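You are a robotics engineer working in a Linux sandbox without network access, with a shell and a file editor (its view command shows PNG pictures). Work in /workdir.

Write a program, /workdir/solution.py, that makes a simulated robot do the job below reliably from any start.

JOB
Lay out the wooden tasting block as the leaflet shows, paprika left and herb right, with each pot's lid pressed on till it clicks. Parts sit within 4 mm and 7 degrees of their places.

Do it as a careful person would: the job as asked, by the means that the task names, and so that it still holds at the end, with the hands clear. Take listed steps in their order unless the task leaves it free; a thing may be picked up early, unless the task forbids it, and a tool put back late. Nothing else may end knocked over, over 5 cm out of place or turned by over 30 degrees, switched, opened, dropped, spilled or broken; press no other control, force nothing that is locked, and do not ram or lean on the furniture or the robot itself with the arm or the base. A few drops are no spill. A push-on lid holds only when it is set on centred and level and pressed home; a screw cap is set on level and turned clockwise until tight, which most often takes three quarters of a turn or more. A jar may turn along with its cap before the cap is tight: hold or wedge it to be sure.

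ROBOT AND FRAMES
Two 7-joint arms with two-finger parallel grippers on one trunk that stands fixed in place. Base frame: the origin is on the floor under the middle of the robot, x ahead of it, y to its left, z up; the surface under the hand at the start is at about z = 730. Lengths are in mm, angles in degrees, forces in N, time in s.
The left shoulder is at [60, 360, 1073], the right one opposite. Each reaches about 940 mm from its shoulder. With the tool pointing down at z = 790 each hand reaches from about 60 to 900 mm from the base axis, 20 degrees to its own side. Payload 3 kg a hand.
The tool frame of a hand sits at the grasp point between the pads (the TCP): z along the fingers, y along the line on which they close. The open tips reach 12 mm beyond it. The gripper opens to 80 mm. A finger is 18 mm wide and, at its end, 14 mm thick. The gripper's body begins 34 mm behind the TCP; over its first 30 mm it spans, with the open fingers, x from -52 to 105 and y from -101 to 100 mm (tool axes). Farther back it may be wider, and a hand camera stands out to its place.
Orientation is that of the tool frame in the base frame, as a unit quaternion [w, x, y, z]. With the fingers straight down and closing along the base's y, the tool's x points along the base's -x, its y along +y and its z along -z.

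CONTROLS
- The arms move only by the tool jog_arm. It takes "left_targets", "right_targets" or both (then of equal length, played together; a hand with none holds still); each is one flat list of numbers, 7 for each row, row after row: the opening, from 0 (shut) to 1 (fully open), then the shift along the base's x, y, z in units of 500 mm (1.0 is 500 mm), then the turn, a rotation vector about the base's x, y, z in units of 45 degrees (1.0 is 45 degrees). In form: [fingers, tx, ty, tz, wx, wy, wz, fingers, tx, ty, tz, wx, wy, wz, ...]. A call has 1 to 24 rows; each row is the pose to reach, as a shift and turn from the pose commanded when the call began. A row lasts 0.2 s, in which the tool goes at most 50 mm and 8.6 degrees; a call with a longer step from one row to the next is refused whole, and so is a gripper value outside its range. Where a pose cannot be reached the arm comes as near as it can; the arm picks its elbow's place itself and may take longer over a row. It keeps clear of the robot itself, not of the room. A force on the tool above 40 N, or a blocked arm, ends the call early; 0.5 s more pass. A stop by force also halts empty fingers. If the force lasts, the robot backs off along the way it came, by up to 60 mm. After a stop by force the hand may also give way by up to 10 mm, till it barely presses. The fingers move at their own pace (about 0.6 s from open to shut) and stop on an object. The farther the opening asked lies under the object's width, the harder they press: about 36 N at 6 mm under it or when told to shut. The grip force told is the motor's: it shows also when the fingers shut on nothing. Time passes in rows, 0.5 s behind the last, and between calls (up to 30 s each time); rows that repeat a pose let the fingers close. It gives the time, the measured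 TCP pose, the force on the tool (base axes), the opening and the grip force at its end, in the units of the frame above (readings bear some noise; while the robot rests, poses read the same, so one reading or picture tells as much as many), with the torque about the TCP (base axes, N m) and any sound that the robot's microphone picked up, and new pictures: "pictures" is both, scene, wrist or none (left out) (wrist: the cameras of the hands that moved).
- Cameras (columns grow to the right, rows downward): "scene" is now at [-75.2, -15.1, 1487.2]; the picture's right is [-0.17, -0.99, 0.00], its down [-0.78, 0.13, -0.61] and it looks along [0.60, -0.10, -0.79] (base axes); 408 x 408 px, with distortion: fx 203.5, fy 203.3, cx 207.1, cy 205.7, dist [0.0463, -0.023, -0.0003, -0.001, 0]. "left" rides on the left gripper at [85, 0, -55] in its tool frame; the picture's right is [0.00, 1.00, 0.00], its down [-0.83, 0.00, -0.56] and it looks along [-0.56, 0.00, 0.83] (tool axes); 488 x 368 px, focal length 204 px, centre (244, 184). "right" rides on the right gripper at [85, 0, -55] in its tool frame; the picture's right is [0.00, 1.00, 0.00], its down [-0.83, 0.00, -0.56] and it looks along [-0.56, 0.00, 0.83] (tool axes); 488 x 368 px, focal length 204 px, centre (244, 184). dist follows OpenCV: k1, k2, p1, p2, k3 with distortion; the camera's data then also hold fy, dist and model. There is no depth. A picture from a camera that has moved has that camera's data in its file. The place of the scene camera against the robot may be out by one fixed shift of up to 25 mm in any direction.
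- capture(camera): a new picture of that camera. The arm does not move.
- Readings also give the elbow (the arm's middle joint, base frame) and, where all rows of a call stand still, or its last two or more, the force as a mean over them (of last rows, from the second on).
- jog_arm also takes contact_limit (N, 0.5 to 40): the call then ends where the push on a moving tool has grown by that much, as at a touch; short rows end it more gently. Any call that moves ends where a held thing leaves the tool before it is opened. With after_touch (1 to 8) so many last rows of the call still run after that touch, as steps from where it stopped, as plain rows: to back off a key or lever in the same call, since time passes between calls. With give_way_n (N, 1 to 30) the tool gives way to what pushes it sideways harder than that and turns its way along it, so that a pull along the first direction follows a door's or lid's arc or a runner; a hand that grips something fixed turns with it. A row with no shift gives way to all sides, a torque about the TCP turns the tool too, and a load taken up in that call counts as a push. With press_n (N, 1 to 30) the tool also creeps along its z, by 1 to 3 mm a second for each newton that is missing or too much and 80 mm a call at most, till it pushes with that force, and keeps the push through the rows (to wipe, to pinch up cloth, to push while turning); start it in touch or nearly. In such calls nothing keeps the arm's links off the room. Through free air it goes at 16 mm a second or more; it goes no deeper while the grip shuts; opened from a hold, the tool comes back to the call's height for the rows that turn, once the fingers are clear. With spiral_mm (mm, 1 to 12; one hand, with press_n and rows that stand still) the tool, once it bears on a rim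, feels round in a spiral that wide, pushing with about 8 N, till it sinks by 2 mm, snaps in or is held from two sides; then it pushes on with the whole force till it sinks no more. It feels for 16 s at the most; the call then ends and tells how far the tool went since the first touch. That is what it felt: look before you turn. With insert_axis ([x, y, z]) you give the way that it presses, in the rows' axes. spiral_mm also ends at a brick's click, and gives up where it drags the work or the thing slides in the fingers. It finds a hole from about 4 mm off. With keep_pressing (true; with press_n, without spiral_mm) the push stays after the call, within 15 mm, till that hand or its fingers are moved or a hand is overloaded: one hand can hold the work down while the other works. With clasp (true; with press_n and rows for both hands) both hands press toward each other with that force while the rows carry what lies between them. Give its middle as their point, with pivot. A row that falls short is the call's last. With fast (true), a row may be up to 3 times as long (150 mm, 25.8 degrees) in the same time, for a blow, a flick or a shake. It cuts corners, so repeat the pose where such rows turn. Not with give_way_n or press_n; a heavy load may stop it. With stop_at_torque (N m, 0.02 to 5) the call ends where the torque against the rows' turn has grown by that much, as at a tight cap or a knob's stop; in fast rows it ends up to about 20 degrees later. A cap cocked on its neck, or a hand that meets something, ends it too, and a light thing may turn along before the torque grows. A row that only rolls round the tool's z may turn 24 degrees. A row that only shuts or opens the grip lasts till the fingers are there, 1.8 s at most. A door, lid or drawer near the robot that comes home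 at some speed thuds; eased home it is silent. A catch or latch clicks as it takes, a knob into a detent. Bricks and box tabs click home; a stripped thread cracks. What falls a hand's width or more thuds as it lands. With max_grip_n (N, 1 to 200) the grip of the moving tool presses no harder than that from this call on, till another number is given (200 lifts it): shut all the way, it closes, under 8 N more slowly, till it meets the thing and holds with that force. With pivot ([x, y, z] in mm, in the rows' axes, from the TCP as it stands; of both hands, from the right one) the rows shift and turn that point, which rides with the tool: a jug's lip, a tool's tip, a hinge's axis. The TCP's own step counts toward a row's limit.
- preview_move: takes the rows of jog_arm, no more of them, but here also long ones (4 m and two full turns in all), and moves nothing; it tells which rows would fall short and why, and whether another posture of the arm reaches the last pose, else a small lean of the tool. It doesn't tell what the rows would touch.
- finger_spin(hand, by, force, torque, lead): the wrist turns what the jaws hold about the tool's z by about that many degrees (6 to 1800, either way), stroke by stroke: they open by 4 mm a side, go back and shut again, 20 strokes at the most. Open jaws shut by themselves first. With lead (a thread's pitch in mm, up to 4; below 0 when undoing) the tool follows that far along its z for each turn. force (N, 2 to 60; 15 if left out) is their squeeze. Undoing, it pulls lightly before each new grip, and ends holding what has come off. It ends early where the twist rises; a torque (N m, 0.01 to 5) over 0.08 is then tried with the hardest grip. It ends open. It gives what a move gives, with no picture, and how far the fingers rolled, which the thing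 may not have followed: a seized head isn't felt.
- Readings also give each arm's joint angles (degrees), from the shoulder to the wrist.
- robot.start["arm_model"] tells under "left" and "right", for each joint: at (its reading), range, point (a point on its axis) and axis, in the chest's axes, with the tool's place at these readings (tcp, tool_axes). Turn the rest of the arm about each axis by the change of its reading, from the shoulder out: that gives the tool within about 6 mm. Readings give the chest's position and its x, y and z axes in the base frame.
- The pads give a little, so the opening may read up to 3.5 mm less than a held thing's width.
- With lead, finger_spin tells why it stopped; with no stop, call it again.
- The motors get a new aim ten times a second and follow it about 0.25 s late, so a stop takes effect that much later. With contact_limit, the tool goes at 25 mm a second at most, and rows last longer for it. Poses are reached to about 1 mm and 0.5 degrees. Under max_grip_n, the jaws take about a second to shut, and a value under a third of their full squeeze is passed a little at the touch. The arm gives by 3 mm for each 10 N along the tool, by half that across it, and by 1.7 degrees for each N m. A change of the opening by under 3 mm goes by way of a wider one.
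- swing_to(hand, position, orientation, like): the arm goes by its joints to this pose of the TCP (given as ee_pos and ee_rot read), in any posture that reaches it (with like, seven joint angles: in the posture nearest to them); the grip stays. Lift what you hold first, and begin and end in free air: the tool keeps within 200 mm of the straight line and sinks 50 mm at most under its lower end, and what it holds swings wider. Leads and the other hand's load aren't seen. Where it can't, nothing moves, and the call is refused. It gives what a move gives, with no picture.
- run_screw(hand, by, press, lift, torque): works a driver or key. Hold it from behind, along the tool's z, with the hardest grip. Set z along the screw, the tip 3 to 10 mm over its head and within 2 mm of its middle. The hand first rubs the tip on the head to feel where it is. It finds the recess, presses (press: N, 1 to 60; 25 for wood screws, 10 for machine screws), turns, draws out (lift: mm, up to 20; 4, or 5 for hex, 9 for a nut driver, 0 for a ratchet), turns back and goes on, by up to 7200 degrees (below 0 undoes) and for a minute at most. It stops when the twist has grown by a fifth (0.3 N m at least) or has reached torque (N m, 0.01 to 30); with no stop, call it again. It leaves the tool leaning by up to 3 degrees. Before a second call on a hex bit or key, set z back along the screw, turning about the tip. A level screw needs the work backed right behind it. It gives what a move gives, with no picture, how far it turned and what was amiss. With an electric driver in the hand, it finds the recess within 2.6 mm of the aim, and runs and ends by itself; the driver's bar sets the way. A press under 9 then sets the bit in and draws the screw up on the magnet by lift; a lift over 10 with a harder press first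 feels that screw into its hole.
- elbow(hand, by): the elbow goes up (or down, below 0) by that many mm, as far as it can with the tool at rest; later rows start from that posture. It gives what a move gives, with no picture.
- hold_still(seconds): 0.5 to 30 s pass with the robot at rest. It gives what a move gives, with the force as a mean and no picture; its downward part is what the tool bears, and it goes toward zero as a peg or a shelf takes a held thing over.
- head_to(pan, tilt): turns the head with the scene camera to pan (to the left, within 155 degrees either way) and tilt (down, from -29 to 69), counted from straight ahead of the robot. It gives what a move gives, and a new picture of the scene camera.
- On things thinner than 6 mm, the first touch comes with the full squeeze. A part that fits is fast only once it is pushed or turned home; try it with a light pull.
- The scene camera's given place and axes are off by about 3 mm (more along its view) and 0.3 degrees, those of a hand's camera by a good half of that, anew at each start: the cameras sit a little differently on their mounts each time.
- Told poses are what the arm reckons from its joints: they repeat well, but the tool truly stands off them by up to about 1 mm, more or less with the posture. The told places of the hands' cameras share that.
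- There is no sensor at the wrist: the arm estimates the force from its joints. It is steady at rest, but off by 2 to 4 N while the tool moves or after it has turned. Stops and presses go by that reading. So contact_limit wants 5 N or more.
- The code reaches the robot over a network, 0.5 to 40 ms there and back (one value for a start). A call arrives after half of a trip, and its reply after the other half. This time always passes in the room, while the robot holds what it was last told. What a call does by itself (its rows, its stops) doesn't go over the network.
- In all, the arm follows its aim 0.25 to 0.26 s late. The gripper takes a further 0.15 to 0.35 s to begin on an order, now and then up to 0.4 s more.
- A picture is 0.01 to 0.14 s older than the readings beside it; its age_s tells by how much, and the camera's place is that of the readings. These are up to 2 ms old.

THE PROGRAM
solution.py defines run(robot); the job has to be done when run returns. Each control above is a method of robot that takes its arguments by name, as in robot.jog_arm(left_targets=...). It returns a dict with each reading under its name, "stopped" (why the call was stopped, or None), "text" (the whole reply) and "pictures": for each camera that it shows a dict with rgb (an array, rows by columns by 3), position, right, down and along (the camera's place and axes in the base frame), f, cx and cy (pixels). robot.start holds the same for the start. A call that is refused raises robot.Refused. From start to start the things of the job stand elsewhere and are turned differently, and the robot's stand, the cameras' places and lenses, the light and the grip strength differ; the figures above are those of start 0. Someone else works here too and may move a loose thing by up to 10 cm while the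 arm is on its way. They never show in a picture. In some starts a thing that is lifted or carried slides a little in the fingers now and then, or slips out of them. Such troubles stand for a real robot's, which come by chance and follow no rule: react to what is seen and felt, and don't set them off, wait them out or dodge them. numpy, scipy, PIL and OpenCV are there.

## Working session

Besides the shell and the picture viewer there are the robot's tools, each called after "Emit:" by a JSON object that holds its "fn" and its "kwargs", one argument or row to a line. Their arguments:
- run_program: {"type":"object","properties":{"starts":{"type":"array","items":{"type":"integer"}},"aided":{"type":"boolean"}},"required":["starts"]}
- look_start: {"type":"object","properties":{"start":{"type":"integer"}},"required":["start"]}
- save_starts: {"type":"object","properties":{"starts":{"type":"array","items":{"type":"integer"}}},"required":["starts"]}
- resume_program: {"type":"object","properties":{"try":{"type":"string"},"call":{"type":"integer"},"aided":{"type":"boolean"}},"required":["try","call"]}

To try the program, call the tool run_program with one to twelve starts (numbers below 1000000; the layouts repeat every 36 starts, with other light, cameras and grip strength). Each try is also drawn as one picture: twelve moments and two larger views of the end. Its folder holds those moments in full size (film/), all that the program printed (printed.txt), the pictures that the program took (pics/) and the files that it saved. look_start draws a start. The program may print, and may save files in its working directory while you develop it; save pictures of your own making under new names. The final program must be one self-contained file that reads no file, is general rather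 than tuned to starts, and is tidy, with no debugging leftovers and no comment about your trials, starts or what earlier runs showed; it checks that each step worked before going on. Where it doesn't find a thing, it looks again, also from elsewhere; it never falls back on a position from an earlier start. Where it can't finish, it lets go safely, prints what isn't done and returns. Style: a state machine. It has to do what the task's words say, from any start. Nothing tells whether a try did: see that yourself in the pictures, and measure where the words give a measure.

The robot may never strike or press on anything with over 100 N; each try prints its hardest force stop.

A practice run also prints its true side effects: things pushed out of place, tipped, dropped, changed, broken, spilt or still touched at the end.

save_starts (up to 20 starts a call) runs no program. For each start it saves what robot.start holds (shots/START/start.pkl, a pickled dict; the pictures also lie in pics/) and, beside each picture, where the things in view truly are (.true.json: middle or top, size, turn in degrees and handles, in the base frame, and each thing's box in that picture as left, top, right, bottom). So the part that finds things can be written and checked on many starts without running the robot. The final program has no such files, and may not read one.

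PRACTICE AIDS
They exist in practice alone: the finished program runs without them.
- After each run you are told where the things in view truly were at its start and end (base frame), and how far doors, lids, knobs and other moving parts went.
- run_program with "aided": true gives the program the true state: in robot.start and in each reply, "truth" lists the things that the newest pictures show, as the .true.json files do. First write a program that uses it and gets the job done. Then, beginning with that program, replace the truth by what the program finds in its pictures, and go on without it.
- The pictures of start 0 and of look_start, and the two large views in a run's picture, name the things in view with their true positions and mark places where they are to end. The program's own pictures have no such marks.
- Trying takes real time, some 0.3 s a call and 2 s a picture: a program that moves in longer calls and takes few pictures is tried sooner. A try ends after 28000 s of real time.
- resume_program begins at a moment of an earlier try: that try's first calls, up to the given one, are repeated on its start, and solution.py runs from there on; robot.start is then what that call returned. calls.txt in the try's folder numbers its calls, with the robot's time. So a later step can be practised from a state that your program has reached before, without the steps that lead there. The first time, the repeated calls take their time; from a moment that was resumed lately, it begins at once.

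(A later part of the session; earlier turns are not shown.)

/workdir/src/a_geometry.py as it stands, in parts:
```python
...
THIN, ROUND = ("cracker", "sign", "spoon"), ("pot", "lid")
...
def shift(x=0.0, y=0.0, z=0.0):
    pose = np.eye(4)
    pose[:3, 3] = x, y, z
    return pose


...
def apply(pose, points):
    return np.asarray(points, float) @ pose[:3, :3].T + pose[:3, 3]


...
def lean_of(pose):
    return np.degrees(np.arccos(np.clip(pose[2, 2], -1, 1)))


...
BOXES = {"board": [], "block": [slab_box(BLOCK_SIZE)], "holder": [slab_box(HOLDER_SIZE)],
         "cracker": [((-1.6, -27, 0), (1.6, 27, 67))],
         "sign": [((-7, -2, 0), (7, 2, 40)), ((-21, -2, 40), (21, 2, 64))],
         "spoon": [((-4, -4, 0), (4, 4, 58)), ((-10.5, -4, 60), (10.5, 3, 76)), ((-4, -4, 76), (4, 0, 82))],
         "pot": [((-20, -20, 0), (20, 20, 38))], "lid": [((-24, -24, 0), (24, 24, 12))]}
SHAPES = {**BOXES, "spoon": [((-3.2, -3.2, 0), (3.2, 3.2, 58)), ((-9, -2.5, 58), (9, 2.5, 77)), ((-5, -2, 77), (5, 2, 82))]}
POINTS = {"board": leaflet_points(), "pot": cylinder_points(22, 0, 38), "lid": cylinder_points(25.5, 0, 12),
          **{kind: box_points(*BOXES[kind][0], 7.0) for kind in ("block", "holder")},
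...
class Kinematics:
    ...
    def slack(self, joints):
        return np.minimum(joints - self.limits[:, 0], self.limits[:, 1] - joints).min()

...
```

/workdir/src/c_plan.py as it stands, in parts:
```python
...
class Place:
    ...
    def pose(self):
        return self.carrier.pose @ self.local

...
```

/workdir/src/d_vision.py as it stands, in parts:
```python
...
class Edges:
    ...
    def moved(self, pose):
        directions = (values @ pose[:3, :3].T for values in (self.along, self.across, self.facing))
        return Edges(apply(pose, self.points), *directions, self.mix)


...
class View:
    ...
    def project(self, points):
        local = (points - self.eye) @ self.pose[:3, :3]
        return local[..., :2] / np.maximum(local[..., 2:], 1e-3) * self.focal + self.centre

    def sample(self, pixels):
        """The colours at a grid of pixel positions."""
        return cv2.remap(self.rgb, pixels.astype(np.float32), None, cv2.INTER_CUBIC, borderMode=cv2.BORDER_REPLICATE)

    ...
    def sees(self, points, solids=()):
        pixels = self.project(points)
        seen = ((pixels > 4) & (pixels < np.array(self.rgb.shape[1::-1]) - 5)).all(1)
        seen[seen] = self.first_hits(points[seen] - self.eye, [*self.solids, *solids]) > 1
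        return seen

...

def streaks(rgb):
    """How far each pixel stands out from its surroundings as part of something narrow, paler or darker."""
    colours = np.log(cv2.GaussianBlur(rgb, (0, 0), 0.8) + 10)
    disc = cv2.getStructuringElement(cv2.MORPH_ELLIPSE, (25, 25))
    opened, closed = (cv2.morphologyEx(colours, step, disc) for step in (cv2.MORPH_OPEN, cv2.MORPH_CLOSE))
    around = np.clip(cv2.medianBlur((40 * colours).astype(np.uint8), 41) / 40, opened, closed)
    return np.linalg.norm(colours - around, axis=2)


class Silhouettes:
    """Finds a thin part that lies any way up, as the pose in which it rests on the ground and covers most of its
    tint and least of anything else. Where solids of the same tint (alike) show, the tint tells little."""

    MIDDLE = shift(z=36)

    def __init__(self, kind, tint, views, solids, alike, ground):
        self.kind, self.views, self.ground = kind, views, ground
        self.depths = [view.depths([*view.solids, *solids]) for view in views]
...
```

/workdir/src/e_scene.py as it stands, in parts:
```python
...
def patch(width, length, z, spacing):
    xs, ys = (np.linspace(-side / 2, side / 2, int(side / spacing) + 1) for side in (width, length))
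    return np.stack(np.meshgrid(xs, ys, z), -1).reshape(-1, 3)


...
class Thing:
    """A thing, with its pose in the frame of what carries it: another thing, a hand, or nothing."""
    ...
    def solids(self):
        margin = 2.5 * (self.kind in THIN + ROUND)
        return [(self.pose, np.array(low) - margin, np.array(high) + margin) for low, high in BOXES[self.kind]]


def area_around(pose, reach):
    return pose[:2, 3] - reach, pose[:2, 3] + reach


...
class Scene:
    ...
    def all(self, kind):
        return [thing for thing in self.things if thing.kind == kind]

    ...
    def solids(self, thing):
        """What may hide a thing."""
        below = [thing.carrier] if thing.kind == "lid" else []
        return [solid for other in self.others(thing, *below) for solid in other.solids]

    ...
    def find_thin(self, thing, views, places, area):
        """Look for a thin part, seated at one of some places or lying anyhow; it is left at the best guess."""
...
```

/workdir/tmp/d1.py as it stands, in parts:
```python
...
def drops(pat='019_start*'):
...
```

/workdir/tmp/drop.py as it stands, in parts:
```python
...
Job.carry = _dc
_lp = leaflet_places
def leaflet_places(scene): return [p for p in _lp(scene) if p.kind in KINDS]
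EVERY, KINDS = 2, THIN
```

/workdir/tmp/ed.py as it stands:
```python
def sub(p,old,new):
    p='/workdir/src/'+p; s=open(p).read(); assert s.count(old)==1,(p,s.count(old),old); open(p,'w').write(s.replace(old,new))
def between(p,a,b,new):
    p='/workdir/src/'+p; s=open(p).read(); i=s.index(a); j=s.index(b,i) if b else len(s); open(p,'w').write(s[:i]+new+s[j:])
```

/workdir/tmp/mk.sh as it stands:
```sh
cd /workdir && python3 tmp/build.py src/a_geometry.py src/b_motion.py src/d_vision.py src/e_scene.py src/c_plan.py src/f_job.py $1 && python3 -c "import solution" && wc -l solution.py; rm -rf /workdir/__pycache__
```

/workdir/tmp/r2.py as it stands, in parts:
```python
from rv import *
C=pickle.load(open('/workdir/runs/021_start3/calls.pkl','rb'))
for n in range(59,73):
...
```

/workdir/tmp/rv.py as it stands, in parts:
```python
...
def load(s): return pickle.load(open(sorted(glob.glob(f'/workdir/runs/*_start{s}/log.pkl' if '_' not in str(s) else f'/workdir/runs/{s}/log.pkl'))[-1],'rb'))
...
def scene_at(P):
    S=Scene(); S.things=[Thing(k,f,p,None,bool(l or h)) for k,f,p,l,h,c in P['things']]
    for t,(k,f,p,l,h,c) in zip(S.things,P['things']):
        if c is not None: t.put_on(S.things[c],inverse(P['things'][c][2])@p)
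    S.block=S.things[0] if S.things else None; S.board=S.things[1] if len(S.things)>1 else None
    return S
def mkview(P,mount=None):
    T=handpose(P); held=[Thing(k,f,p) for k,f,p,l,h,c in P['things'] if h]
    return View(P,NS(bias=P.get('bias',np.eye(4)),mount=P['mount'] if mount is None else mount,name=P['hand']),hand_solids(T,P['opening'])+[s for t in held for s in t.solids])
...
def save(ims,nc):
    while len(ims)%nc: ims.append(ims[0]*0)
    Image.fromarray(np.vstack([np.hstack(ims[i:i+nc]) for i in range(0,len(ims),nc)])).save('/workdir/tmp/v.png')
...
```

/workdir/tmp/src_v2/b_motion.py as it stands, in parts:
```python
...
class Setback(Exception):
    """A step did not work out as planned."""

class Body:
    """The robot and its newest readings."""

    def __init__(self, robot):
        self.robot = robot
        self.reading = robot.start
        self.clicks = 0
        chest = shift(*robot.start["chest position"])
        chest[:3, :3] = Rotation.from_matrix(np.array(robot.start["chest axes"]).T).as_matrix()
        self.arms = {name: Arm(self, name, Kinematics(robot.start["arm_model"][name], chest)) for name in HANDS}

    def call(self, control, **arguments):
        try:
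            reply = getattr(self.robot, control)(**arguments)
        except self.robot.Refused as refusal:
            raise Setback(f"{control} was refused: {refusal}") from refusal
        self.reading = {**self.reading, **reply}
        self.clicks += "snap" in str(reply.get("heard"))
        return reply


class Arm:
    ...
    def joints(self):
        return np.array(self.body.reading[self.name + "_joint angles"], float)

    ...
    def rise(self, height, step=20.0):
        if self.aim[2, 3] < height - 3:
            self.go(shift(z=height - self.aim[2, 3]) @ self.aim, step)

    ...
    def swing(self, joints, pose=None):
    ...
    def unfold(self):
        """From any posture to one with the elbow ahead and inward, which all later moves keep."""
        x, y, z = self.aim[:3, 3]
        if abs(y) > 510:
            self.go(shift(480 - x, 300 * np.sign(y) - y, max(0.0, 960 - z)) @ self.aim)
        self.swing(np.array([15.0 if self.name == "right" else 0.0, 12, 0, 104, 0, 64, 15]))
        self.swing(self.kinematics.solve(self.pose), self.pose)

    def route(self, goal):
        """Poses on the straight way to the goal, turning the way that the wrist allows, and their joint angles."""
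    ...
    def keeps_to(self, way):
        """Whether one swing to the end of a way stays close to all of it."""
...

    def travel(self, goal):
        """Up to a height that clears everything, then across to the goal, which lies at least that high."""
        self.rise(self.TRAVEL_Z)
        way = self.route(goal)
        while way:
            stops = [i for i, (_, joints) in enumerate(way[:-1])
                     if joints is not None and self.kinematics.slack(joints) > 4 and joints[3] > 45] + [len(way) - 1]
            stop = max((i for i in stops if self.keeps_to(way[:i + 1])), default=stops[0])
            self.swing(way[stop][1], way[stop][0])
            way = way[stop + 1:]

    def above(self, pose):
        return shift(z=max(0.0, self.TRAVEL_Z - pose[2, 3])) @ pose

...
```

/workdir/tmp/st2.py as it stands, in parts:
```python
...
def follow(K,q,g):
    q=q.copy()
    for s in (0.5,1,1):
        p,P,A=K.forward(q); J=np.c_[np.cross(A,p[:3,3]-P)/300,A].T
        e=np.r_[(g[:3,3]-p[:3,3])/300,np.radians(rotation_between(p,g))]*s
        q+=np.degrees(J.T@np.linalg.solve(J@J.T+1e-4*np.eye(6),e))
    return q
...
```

```bash
cd /workdir/tmp && python3 - <<'E'
from ed import *
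f='b_motion.py'
sub(f,'''class Body:''','''class Refusal(Setback):
    """The robot refused a call, and nothing moved."""


class Body:''')
sub(f,'raise Setback(f"{control} was refused','raise Refusal(f"{control} was refused')
between(f,'    def travel(self, goal):','    def above(','''    def follow(self, way):
        while way:
            stops = [i for i, (_, joints) in enumerate(way[:-1])
                     if joints is not None and self.kinematics.slack(joints) > 4 and joints[3] > 45] + [len(way) - 1]
            stop = max((i for i in stops if self.keeps_to(way[:i + 1])), default=stops[0])
            self.swing(way[stop][1], way[stop][0])
            way = way[stop + 1:]

    def travel(self, goal):
        """Up to a height that clears everything, then across to the goal, which lies at least that high."""
        self.rise(self.TRAVEL_Z)
        try:
            self.follow(self.route(goal))
        except Refusal:
            self.unfold()
            self.follow(self.route(goal))

''')
between('a_geometry.py','SHAPES = {','POINTS = ','''SHAPES = {"cracker": [((-1.4, -23, 0.5), (1.4, 23, 5)), ((-1.4, -26.5, 5), (1.4, 26.5, 62)), ((-1.4, -23, 62), (1.4, 23, 66.5))],
          "sign": BOXES["sign"],
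          "spoon": [((-3.2, -3.2, 0), (3.2, 3.2, 58)), ((-9, -2.5, 58), (9, 2.5, 77)), ((-5, -2, 77), (5, 2, 82))]}
''')
between('d_vision.py','def streaks(rgb):','class Silhouettes','''def streaks(rgb):
    """How far each pixel stands out from its surroundings as part of something narrow, in hue more than in shade."""
    red, green, blue = np.moveaxis(np.log(cv2.GaussianBlur(rgb, (0, 0), 1.0) + 10), -1, 0)
    channels = np.dstack([0.6 * green, 3 * (red - green) + 1, 2.5 * (green - blue) + 1])
    disc = cv2.getStructuringElement(cv2.MORPH_ELLIPSE, (25, 25))
    opened, closed = (cv2.morphologyEx(channels, step, disc) for step in (cv2.MORPH_OPEN, cv2.MORPH_CLOSE))
    around = np.clip(cv2.medianBlur((64 * channels).clip(0, 255).round().astype(np.uint8), 41) / 64, opened, closed)
    return np.linalg.norm(channels - around, axis=2)


''')
E
cat > d3.py <<'E'
from d1 import *
import e_scene
ims=[]; keep=[]
class Spy(Silhouettes):
    def search(s,a,l): keep.append(s); r=super().search(a,l); print('q%.2f'%r[1],apply(r[0],[0,0,41]).round(1),lean_of(r[0]).round(),end=' '); return r
e_scene.Silhouettes=Spy
for run,i,c in (('019_start8',59,None),('019_start8',66,None),('021_start3',130,(544,-205,762))):
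    c=c or [t['centre'] for r,j,n,t in drops(run) if j==i][0]
    L=load(run); V=[mkview(P) for P in L[i:i+3]]; S=scene_at(L[i]); th=Thing('spoon',None,shift(*c),lost=True); S.find_thin(th,V,[],area_around(th.pose,170)); print(c)
    for k in (0,1):
        ims+=[V[k].rgb.astype(np.uint8)[::-1,::-1], np.repeat(((keep[-1].evidence[k]+1)*127).clip(0,255).astype(np.uint8)[::-1,::-1,None],3,2)]
save([cv2.resize(i,None,fx=0.7,fy=0.7) for i in ims],4)
E
python3 d3.py
```

```text
q0.48 [649.4 -34.7 737.4] 60.0 [574.0, -49.0, 771.0]
q0.63 [ 495.8 -330.3  736.2] 93.0 [496.0, -330.0, 734.0]
q0.33 [ 619.5 -168.   785.2] 39.0 (544, -205, 762)
```

View /workdir/tmp/v.png

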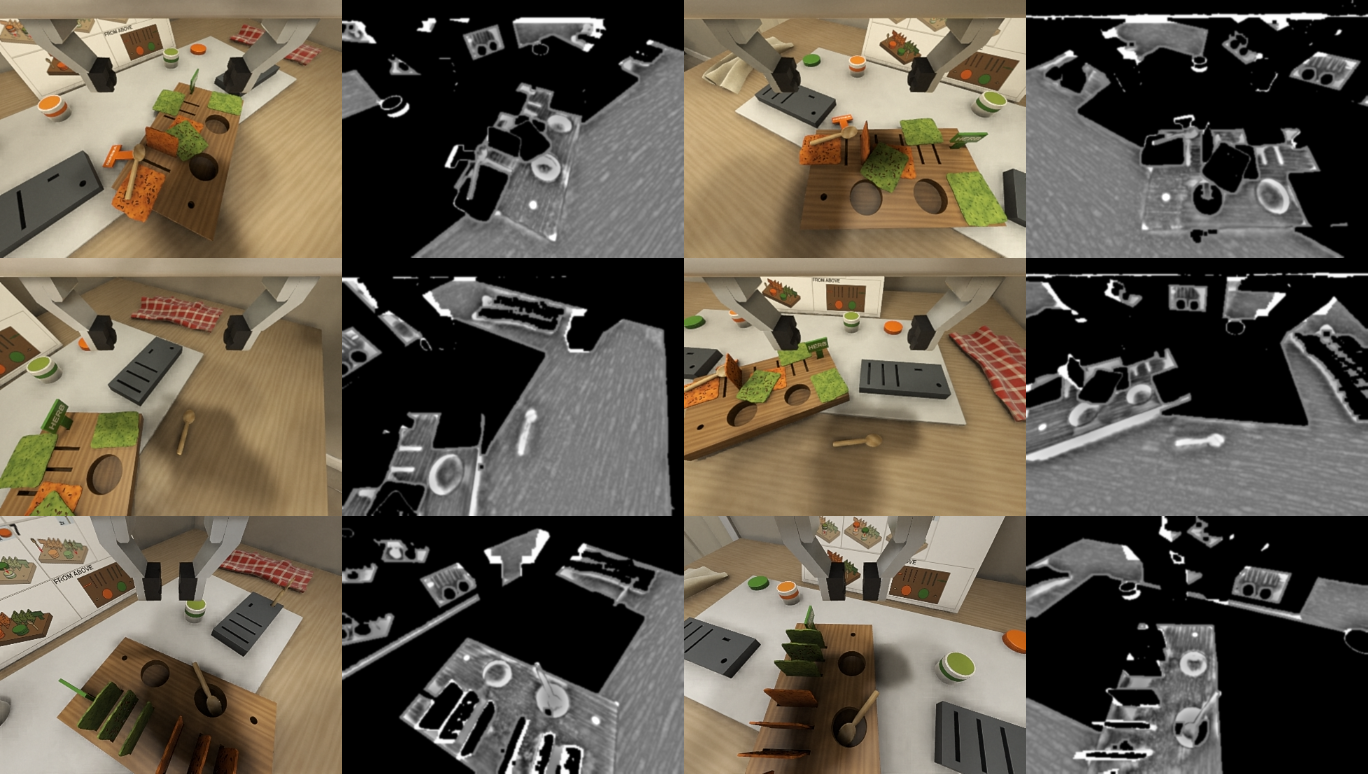

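```bash
cd /workdir/tmp && cat > d8.py <<'E'
from d1 import *
def col(v,pts,sol=()):
    pts=pts[v.sees(pts,sol)]
    if len(pts)<3: return None
    return v.sample(v.project(pts)[None])[0]
for s in (229,231,233,236,237,238,239,240,241,242,243,244):
    L=load(s); out={}
    for P in L:
        if P['tag']=='approach spoon' or P['tag']=='inspect':
            v=mkview(P); S=scene_at(P); 
            for t in S.all('spoon'):
                if np.linalg.norm(t.pose[:3,3]-v.eye)<300: out.setdefault('spoon',[]).append(col(v,apply(t.pose,[[0,0,z] for z in range(22,76,3)]),S.solids(t)))
            out.setdefault('block',[]).append(col(v,apply(S.block.pose,patch(240,10,0,5)+[0,-68,0]),S.solids(S.block)))
            out.setdefault('table',[]).append(col(v,apply(S.board.pose,patch(600,30,-10,10)+[0,-230,0]),S.solids(S.board)))
    txt=f'{s} '
    for k,c in out.items():
        c=np.vstack([x for x in c if x is not None]); l=np.log(c.clip(1)+3); rg,gb=l[:,0]-l[:,1],l[:,1]-l[:,2]; h=np.degrees(np.arctan2(rg,gb))
        txt+=f"{k} G{np.median(c[:,1]):3.0f} rg{np.median(rg):.2f} gb{np.median(gb):.2f} h{np.percentile(h,[10,50,90]).round()} | "
    print(txt)
E
python3 d8.py
```

```text
229 spoon G 51 rg0.30 gb0.54 h[25. 29. 33.] | block G 85 rg0.32 gb0.44 h[32. 36. 39.] | table G127 rg0.19 gb0.32 h[28. 31. 34.] | 
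231 spoon G 82 rg0.30 gb0.51 h[25. 30. 33.] | block G108 rg0.29 gb0.47 h[28. 34. 39.] | table G153 rg0.19 gb0.31 h[24. 31. 33.] | 
233 spoon G 82 rg0.24 gb0.43 h[27. 29. 31.] | block G 70 rg0.33 gb0.49 h[33. 35. 39.] | table G133 rg0.16 gb0.26 h[31. 33. 36.] | 
236 spoon G 69 rg0.30 gb0.56 h[24. 28. 32.] | block G109 rg0.33 gb0.54 h[29. 32. 34.] | table G158 rg0.15 gb0.30 h[26. 28. 30.] | 
237 spoon G 81 rg0.25 gb0.49 h[25. 27. 30.] | block G101 rg0.32 gb0.52 h[28. 32. 35.] | table G165 rg0.18 gb0.35 h[25. 27. 30.] | 
238 spoon G 84 rg0.23 gb0.41 h[27. 30. 33.] | block G 99 rg0.29 gb0.40 h[32. 37. 42.] | table G142 rg0.17 gb0.27 h[30. 32. 35.] | 
239 spoon G 82 rg0.23 gb0.41 h[25. 29. 34.] | block G 78 rg0.29 gb0.37 h[32. 38. 44.] | table G155 rg0.15 gb0.25 h[28. 31. 35.] | 
240 spoon G124 rg0.25 gb0.45 h[27. 30. 34.] | block G119 rg0.29 gb0.41 h[32. 37. 42.] | table G152 rg0.18 gb0.30 h[29. 32. 35.] | 
241 spoon G 87 rg0.26 gb0.46 h[27. 29. 33.] | block G 92 rg0.32 gb0.42 h[33. 37. 42.] | table G149 rg0.19 gb0.31 h[30. 32. 35.] | 
242 spoon G 71 rg0.23 gb0.41 h[27. 29. 33.] | block G 74 rg0.28 gb0.37 h[30. 37. 42.] | table G144 rg0.15 gb0.23 h[29. 32. 35.] | 
243 spoon G 84 rg0.19 gb0.36 h[24. 27. 33.] | block G 98 rg0.26 gb0.43 h[28. 32. 39.] | table G155 rg0.12 gb0.23 h[25. 29. 33.] | 
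244 spoon G 73 rg0.25 gb0.44 h[25. 30. 33.] | block G 86 rg0.34 gb0.48 h[33. 36. 40.] | table G137 rg0.15 gb0.27 h[28. 31. 35.] | 
```

```bash
cd /workdir/tmp && python3 - <<'E'
from ed import *
between('d_vision.py','def streaks(rgb):','class Silhouettes','''def yellow_streaks(rgb):
    """How much yellower each pixel is than its surroundings, as a spoon is than the block and the table."""
    yellowness = np.log(cv2.GaussianBlur(rgb, (0, 0), 1.3) + 6) @ np.float32([-1, 2, -1])
    disc = cv2.getStructuringElement(cv2.MORPH_ELLIPSE, (27, 27))
    around = cv2.medianBlur((500 * yellowness + 60).clip(0, 255).astype(np.uint8), 41) / 500 - 0.12
    return yellowness - np.maximum(around, cv2.morphologyEx(yellowness, cv2.MORPH_OPEN, disc))


''')
between('d_vision.py','''                standing_out = ''','''            worth = np.where(tinted''','''                inner = cv2.erode(tinted, np.ones((7, 7)))
                doubtful = inner * np.clip(16 * yellow_streaks(view.rgb) - 0.3, -0.5, 0.8)
''')
E
python3 d3.py
```

```text
q0.25 [579.3 -47.9 771.4] 51.0 [574.0, -49.0, 771.0]
q0.60 [ 495.2 -330.1  736.6] 94.0 [496.0, -330.0, 734.0]
q0.24 [ 548.1 -208.7  774.2] 66.0 (544, -205, 762)
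```

View /workdir/tmp/v.png

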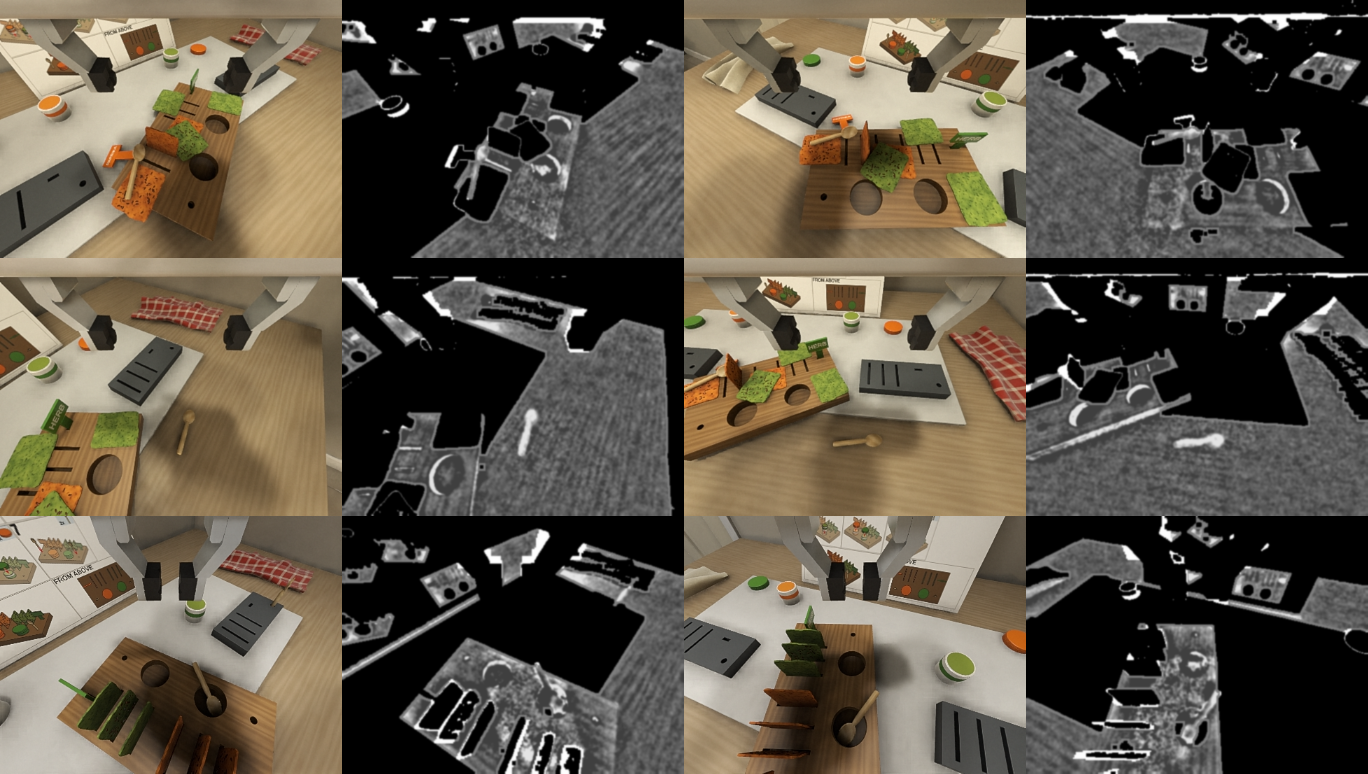

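```bash
cd /workdir/tmp && python3 - <<'E'
from ed import *
between('d_vision.py','def yellow_streaks(rgb):','class Silhouettes','''def spoon_streaks(rgb):
    """How much yellower and paler each pixel is than its surroundings, as a spoon is on other wood."""
    colours, streaks = np.log(cv2.GaussianBlur(rgb, (0, 0), 1.3) + 6), 0.0
    disc = cv2.getStructuringElement(cv2.MORPH_ELLIPSE, (27, 27))
    for mix, floor in (([-1, 2, -1], -np.inf), ([0, 0.15, 0], 0.0)):
        values = colours @ np.float32(mix)
        around = cv2.medianBlur((280 * values + 20).clip(0, 255).round().astype(np.uint8), 41) / 280 - 20 / 280
        streaks += np.maximum(values - np.maximum(around, cv2.morphologyEx(values, cv2.MORPH_OPEN, disc)), floor)
    return streaks


''')
sub('d_vision.py','16 * yellow_streaks(view.rgb) - 0.3','15 * spoon_streaks(view.rgb) - 0.3')
s=open('drop.py').read()
s=s.replace("_lp = leaflet_places\ndef leaflet_places(scene): return [p for p in _lp(scene) if p.kind in KINDS]\nEVERY, KINDS = 2, THIN","EVERY, KINDS = 1, ('pot', 'lid', 'spoon')")
open('drop.py','w').write(s)
E
python3 d3.py; cd /workdir; sh tmp/mk.sh tmp/drop.py
```

```text
q0.39 [578.4 -47.9 769.7] 57.0 [574.0, -49.0, 771.0]
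q0.64 [ 494.9 -329.3  736.3] 93.0 [496.0, -330.0, 734.0]
q0.47 [ 543.3 -204.8  767. ] 101.0 (544, -205, 762)
1910 solution.py
```

Emit:
{"fn": "run_program", "kwargs": {
  "starts": [4,7,15,22],
  "aided": true
}}

```text
start 4: the program ran to its end; ended at 1676 s after 1180 calls; force stops 1, the hardest at 40 N; side effects: none; picture: runs/022_start4/film.png
truly, at the start (base frame, mm): tasting block middle [655.0, -210.0, 752.0], turned -90.0 degrees; paprika cracker middle [625.0, -393.0, 777.0], turned -90.0 degrees; paprika cracker middle [625.0, 79.0, 777.0], turned -90.0 degrees; paprika cracker middle [625.0, -449.0, 777.0], turned -90.0 degrees; paprika dip pot middle [765.0, -34.0, 759.0], turned -134.0 degrees; tasting spoon middle [607.0, -27.0, 785.0], turned -90.0 degrees; paprika sign middle [643.0, -494.0, 776.0], turned -90.0 degrees; herb cracker middle [625.0, 107.0, 777.0], turned -90.0 degrees; herb cracker middle [625.0, -421.0, 777.0], turned -90.0 degrees; herb cracker middle [625.0, 51.0, 777.0], turned -90.0 degrees; herb dip pot middle [788.0, -294.0, 759.0], turned -127.0 degrees; tasting spoon middle [607.0, -527.0, 785.0], turned -90.0 degrees; herb sign middle [643.0, 6.0, 776.0], turned -90.0 degrees; orange pot lid middle [762.0, -474.0, 746.0], turned 152.0 degrees; green pot lid middle [794.0, 71.0, 746.0], turned 104.0 degrees; slotted holder middle [625.0, -460.0, 750.0], turned -90.0 degrees
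truly, at the end (base frame, mm): tasting block middle [655.0, -210.0, 752.0], turned -90.0 degrees; paprika cracker middle [690.0, -188.0, 779.0], turned -90.0 degrees; paprika cracker middle [690.0, -135.0, 779.0], turned -90.0 degrees; paprika cracker middle [690.0, -162.0, 779.0], turned -90.0 degrees; paprika dip pot middle [617.0, -165.0, 765.0], turned -49.0 degrees; tasting spoon middle [490.0, -349.0, 771.0], turned 99.0 degrees; paprika sign middle [690.0, -102.0, 778.0], turned -90.0 degrees; herb cracker middle [690.0, -232.0, 779.0], turned -90.0 degrees; herb cracker middle [690.0, -257.0, 779.0], turned -90.0 degrees; herb cracker middle [691.0, -286.0, 779.0], turned -90.0 degrees; herb dip pot middle [616.0, -255.0, 765.0], turned -121.0 degrees; tasting spoon middle [607.0, -527.0, 785.0], turned -90.0 degrees; orange pot lid middle [692.0, -306.0, 818.0], turned 159.0 degrees; green pot lid middle [616.0, -221.0, 781.0], turned 110.0 degrees; slotted holder middle [625.0, -460.0, 750.0], turned -90.0 degrees; red cloth middle [690.0, -714.0, 735.0], its own corners [[825.0, -643.0, 731.0], [818.0, -789.0, 731.0], [567.0, -814.0, 731.0], [560.0, -678.0, 731.0]], 56% lying open
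CARRY: practice drop of the paprika pot
CARRY: the herb pot slipped out
CARRY: the paprika lid slipped out
CARRY: the herb lid slipped out
CARRY: practice drop of the spoon
INSERT: the spoon did not go in
INSERT: the spoon did not go in
INSERT: the spoon did not go in
INSERT: the spoon did not go in
INSERT: the spoon did not go in
INSERT: the spoon did not go in
GRASP: the fingers did not close on the herb sign
GRASP: the fingers did not close on the herb sign
GRASP: the fingers did not close on the herb sign
Not done: 1 x herb sign, 1 x paprika pot, 1 x paprika lid, 1 x herb lid, 1 x paprika spoon, 1 x herb spoon

start 7: the program ran to its end; ended at 827 s after 538 calls; force stops 0; side effects: none; picture: runs/022_start7/film.png
truly, at the start (base frame, mm): tasting block middle [541.0, -112.0, 752.0], turned 72.0 degrees; paprika cracker middle [558.0, -298.0, 777.0], turned -92.0 degrees; paprika cracker middle [571.0, 174.0, 777.0], turned -92.0 degrees; paprika cracker middle [557.0, -354.0, 777.0], turned -92.0 degrees; paprika dip pot middle [714.0, 20.0, 759.0], turned -20.0 degrees; tasting spoon middle [550.0, 69.0, 785.0], turned -92.0 degrees; paprika sign middle [573.0, -399.0, 776.0], turned -92.0 degrees; herb cracker middle [572.0, 202.0, 777.0], turned -92.0 degrees; herb cracker middle [557.0, -326.0, 777.0], turned -92.0 degrees; herb cracker middle [570.0, 146.0, 777.0], turned -92.0 degrees; herb dip pot middle [689.0, -293.0, 759.0], turned -171.0 degrees; tasting spoon middle [536.0, -431.0, 785.0], turned -92.0 degrees; herb sign middle [587.0, 101.0, 776.0], turned -92.0 degrees; orange pot lid middle [700.0, -376.0, 746.0], turned 142.0 degrees; green pot lid middle [736.0, 214.0, 746.0], turned -39.0 degrees; slotted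 holder middle [570.0, 135.0, 750.0], turned -92.0 degrees
truly, at the end (base frame, mm): tasting block middle [542.0, -112.0, 752.0], turned 72.0 degrees; paprika cracker middle [487.0, -172.0, 779.0], turned 72.0 degrees; paprika dip pot middle [562.0, -168.0, 765.0], turned -18.0 degrees; tasting spoon middle [620.0, 19.0, 744.0], turned 58.0 degrees; paprika sign middle [475.0, -204.0, 778.0], turned 72.0 degrees; herb cracker middle [517.0, -80.0, 779.0], turned 72.0 degrees; herb cracker middle [524.0, -56.0, 779.0], turned 72.0 degrees; herb cracker middle [533.0, -31.0, 779.0], turned 72.0 degrees; herb dip pot middle [636.0, -161.0, 762.0], turned -108.0 degrees; tasting spoon middle [546.0, -223.0, 787.0], turned 75.0 degrees; herb sign middle [543.0, 0.0, 778.0], turned 72.0 degrees; orange pot lid middle [562.0, -168.0, 783.0], turned 136.0 degrees; green pot lid middle [736.0, 214.0, 746.0], turned -39.0 degrees; slotted holder middle [556.0, -365.0, 750.0], turned -92.0 degrees; red cloth middle [640.0, -614.0, 735.0], its own corners [[775.0, -543.0, 731.0], [768.0, -689.0, 731.0], [517.0, -714.0, 731.0], [510.0, -578.0, 731.0]], 56% lying open; cream cloth middle [657.0, 400.0, 739.0], its own corners [[534.0, 305.0, 731.0], [541.0, 456.0, 731.0], [779.0, 501.0, 731.0], [778.0, 340.0, 731.0]], 43% lying open
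CARRY: practice drop of the paprika pot
CARRY: the herb pot slipped out
CARRY: practice drop of the paprika lid
CARRY: practice drop of the spoon
CARRY: the spoon slipped out
DIVERT: the spoon slipped out
Not done: 1 x herb pot, 1 x herb lid, 1 x herb spoon

start 15: the program ran to its end; ended at 929 s after 586 calls; force stops 0; side effects: none; picture: runs/022_start15/film.png
truly, at the start (base frame, mm): tasting block middle [705.0, -96.0, 752.0], turned -92.0 degrees; paprika cracker middle [659.0, -288.0, 777.0], turned -91.0 degrees; paprika cracker middle [669.0, 184.0, 777.0], turned -91.0 degrees; paprika cracker middle [658.0, -344.0, 777.0], turned -91.0 degrees; paprika dip pot middle [748.0, 95.0, 759.0], turned -56.0 degrees; tasting spoon middle [649.0, 79.0, 785.0], turned -91.0 degrees; paprika sign middle [675.0, -389.0, 776.0], turned -91.0 degrees; herb cracker middle [670.0, 212.0, 777.0], turned -91.0 degrees; herb cracker middle [658.0, -316.0, 777.0], turned -91.0 degrees; herb cracker middle [669.0, 156.0, 777.0], turned -91.0 degrees; herb dip pot middle [835.0, -219.0, 759.0], turned -31.0 degrees; tasting spoon middle [638.0, -421.0, 785.0], turned -91.0 degrees; herb sign middle [686.0, 111.0, 776.0], turned -91.0 degrees; orange pot lid middle [748.0, -399.0, 746.0], turned -133.0 degrees; green pot lid middle [888.0, 169.0, 746.0], turned 96.0 degrees; slotted holder middle [668.0, 145.0, 750.0], turned -91.0 degrees
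truly, at the end (base frame, mm): tasting block middle [705.0, -96.0, 752.0], turned -92.0 degrees; paprika cracker middle [741.0, -76.0, 779.0], turned -92.0 degrees; paprika cracker middle [743.0, -22.0, 779.0], turned -92.0 degrees; paprika cracker middle [741.0, -50.0, 779.0], turned -92.0 degrees; paprika dip pot middle [668.0, -50.0, 765.0], turned 170.0 degrees; tasting spoon middle [511.0, 36.0, 734.0], turned 16.0 degrees; paprika sign middle [745.0, 11.0, 778.0], turned -92.0 degrees; herb cracker middle [738.0, -172.0, 779.0], turned -92.0 degrees; herb cracker middle [739.0, -120.0, 779.0], turned -92.0 degrees; herb cracker middle [738.0, -146.0, 779.0], turned -92.0 degrees; herb dip pot middle [667.0, -140.0, 765.0], turned -14.0 degrees; tasting spoon middle [638.0, -422.0, 785.0], turned -91.0 degrees; herb sign middle [736.0, -205.0, 778.0], turned -92.0 degrees; orange pot lid middle [668.0, -50.0, 783.0], turned -135.0 degrees; green pot lid middle [667.0, -140.0, 783.0], turned 85.0 degrees; slotted holder middle [657.0, -355.0, 750.0], turned -91.0 degrees
CARRY: practice drop of the paprika pot
CARRY: practice drop of the herb pot
CARRY: practice drop of the paprika lid
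CARRY: practice drop of the herb lid
CARRY: the spoon slipped out
GRASP: the fingers did not close on the spoon
TAKE_OVER: the fingers did not close on the spoon
TAKE_OVER: the fingers did not close on the spoon
TAKE_OVER: the fingers did not close on the spoon
TAKE_OVER: the fingers did not close on the spoon
TAKE_OVER: the fingers did not close on the spoon
TAKE_OVER: the fingers did not close on the spoon
TAKE_OVER: the fingers did not close on the spoon
TAKE_OVER: the fingers did not close on the spoon
TAKE_OVER: the fingers did not close on the spoon
TAKE_OVER: the fingers did not close on the spoon
TAKE_OVER: the fingers did not close on the spoon
Not done: 1 x paprika spoon, 1 x herb spoon

start 22: the program ran to its end; ended at 827 s after 531 calls; force stops 1, the hardest at 40 N; side effects: none; picture: runs/022_start22/film.png
truly, at the start (base frame, mm): tasting block middle [626.0, -242.0, 752.0], turned 19.0 degrees; paprika cracker middle [675.0, -393.0, 777.0], turned -90.0 degrees; paprika cracker middle [675.0, 79.0, 777.0], turned -90.0 degrees; paprika cracker middle [675.0, -449.0, 777.0], turned -90.0 degrees; paprika dip pot middle [760.0, 21.0, 759.0], turned -157.0 degrees; tasting spoon middle [657.0, -27.0, 785.0], turned -90.0 degrees; paprika sign middle [693.0, -494.0, 776.0], turned -90.0 degrees; herb cracker middle [675.0, 107.0, 777.0], turned -90.0 degrees; herb cracker middle [675.0, -421.0, 777.0], turned -90.0 degrees; herb cracker middle [675.0, 51.0, 777.0], turned -90.0 degrees; herb dip pot middle [859.0, -416.0, 759.0], turned 171.0 degrees; tasting spoon middle [657.0, -527.0, 785.0], turned -90.0 degrees; herb sign middle [693.0, 6.0, 776.0], turned -90.0 degrees; orange pot lid middle [808.0, -556.0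, 746.0], turned 25.0 degrees; green pot lid middle [824.0, 102.0, 746.0], turned -132.0 degrees; slotted holder middle [675.0, 40.0, 750.0], turned -90.0 degrees
truly, at the end (base frame, mm): tasting block middle [626.0, -242.0, 752.0], turned 19.0 degrees; paprika cracker middle [597.0, -217.0, 780.0], turned 19.0 degrees; paprika cracker middle [546.0, -233.0, 779.0], turned 19.0 degrees; paprika cracker middle [570.0, -225.0, 779.0], turned 19.0 degrees; paprika dip pot middle [916.0, -72.0, 761.0], turned 180.0 degrees; tasting spoon middle [581.0, -120.0, 734.0], turned -173.0 degrees; paprika sign middle [513.0, -244.0, 778.0], turned 19.0 degrees; herb cracker middle [637.0, -203.0, 779.0], turned 19.0 degrees; herb cracker middle [658.0, -195.0, 779.0], turned 19.0 degrees; herb cracker middle [683.0, -188.0, 779.0], turned 19.0 degrees; herb dip pot middle [682.0, -264.0, 765.0], turned -132.0 degrees; tasting spoon middle [540.0, -311.0, 787.0], turned -156.0 degrees; herb sign middle [718.0, -173.0, 778.0], turned 19.0 degrees; orange pot lid middle [808.0, -556.0, 746.0], turned 26.0 degrees; green pot lid middle [682.0, -264.0, 783.0], turned -8.0 degrees; slotted holder middle [675.0, -460.0, 750.0], turned -90.0 degrees
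CARRY: practice drop of the paprika pot
CARRY: the herb pot slipped out
CARRY: practice drop of the herb lid
CARRY: practice drop of the spoon
CARRY: practice drop of the spoon
GRASP: the fingers did not close on the spoon
DIVERT: the spoon slipped out
Not done: 1 x paprika pot, 1 x paprika lid, 1 x herb spoon
```

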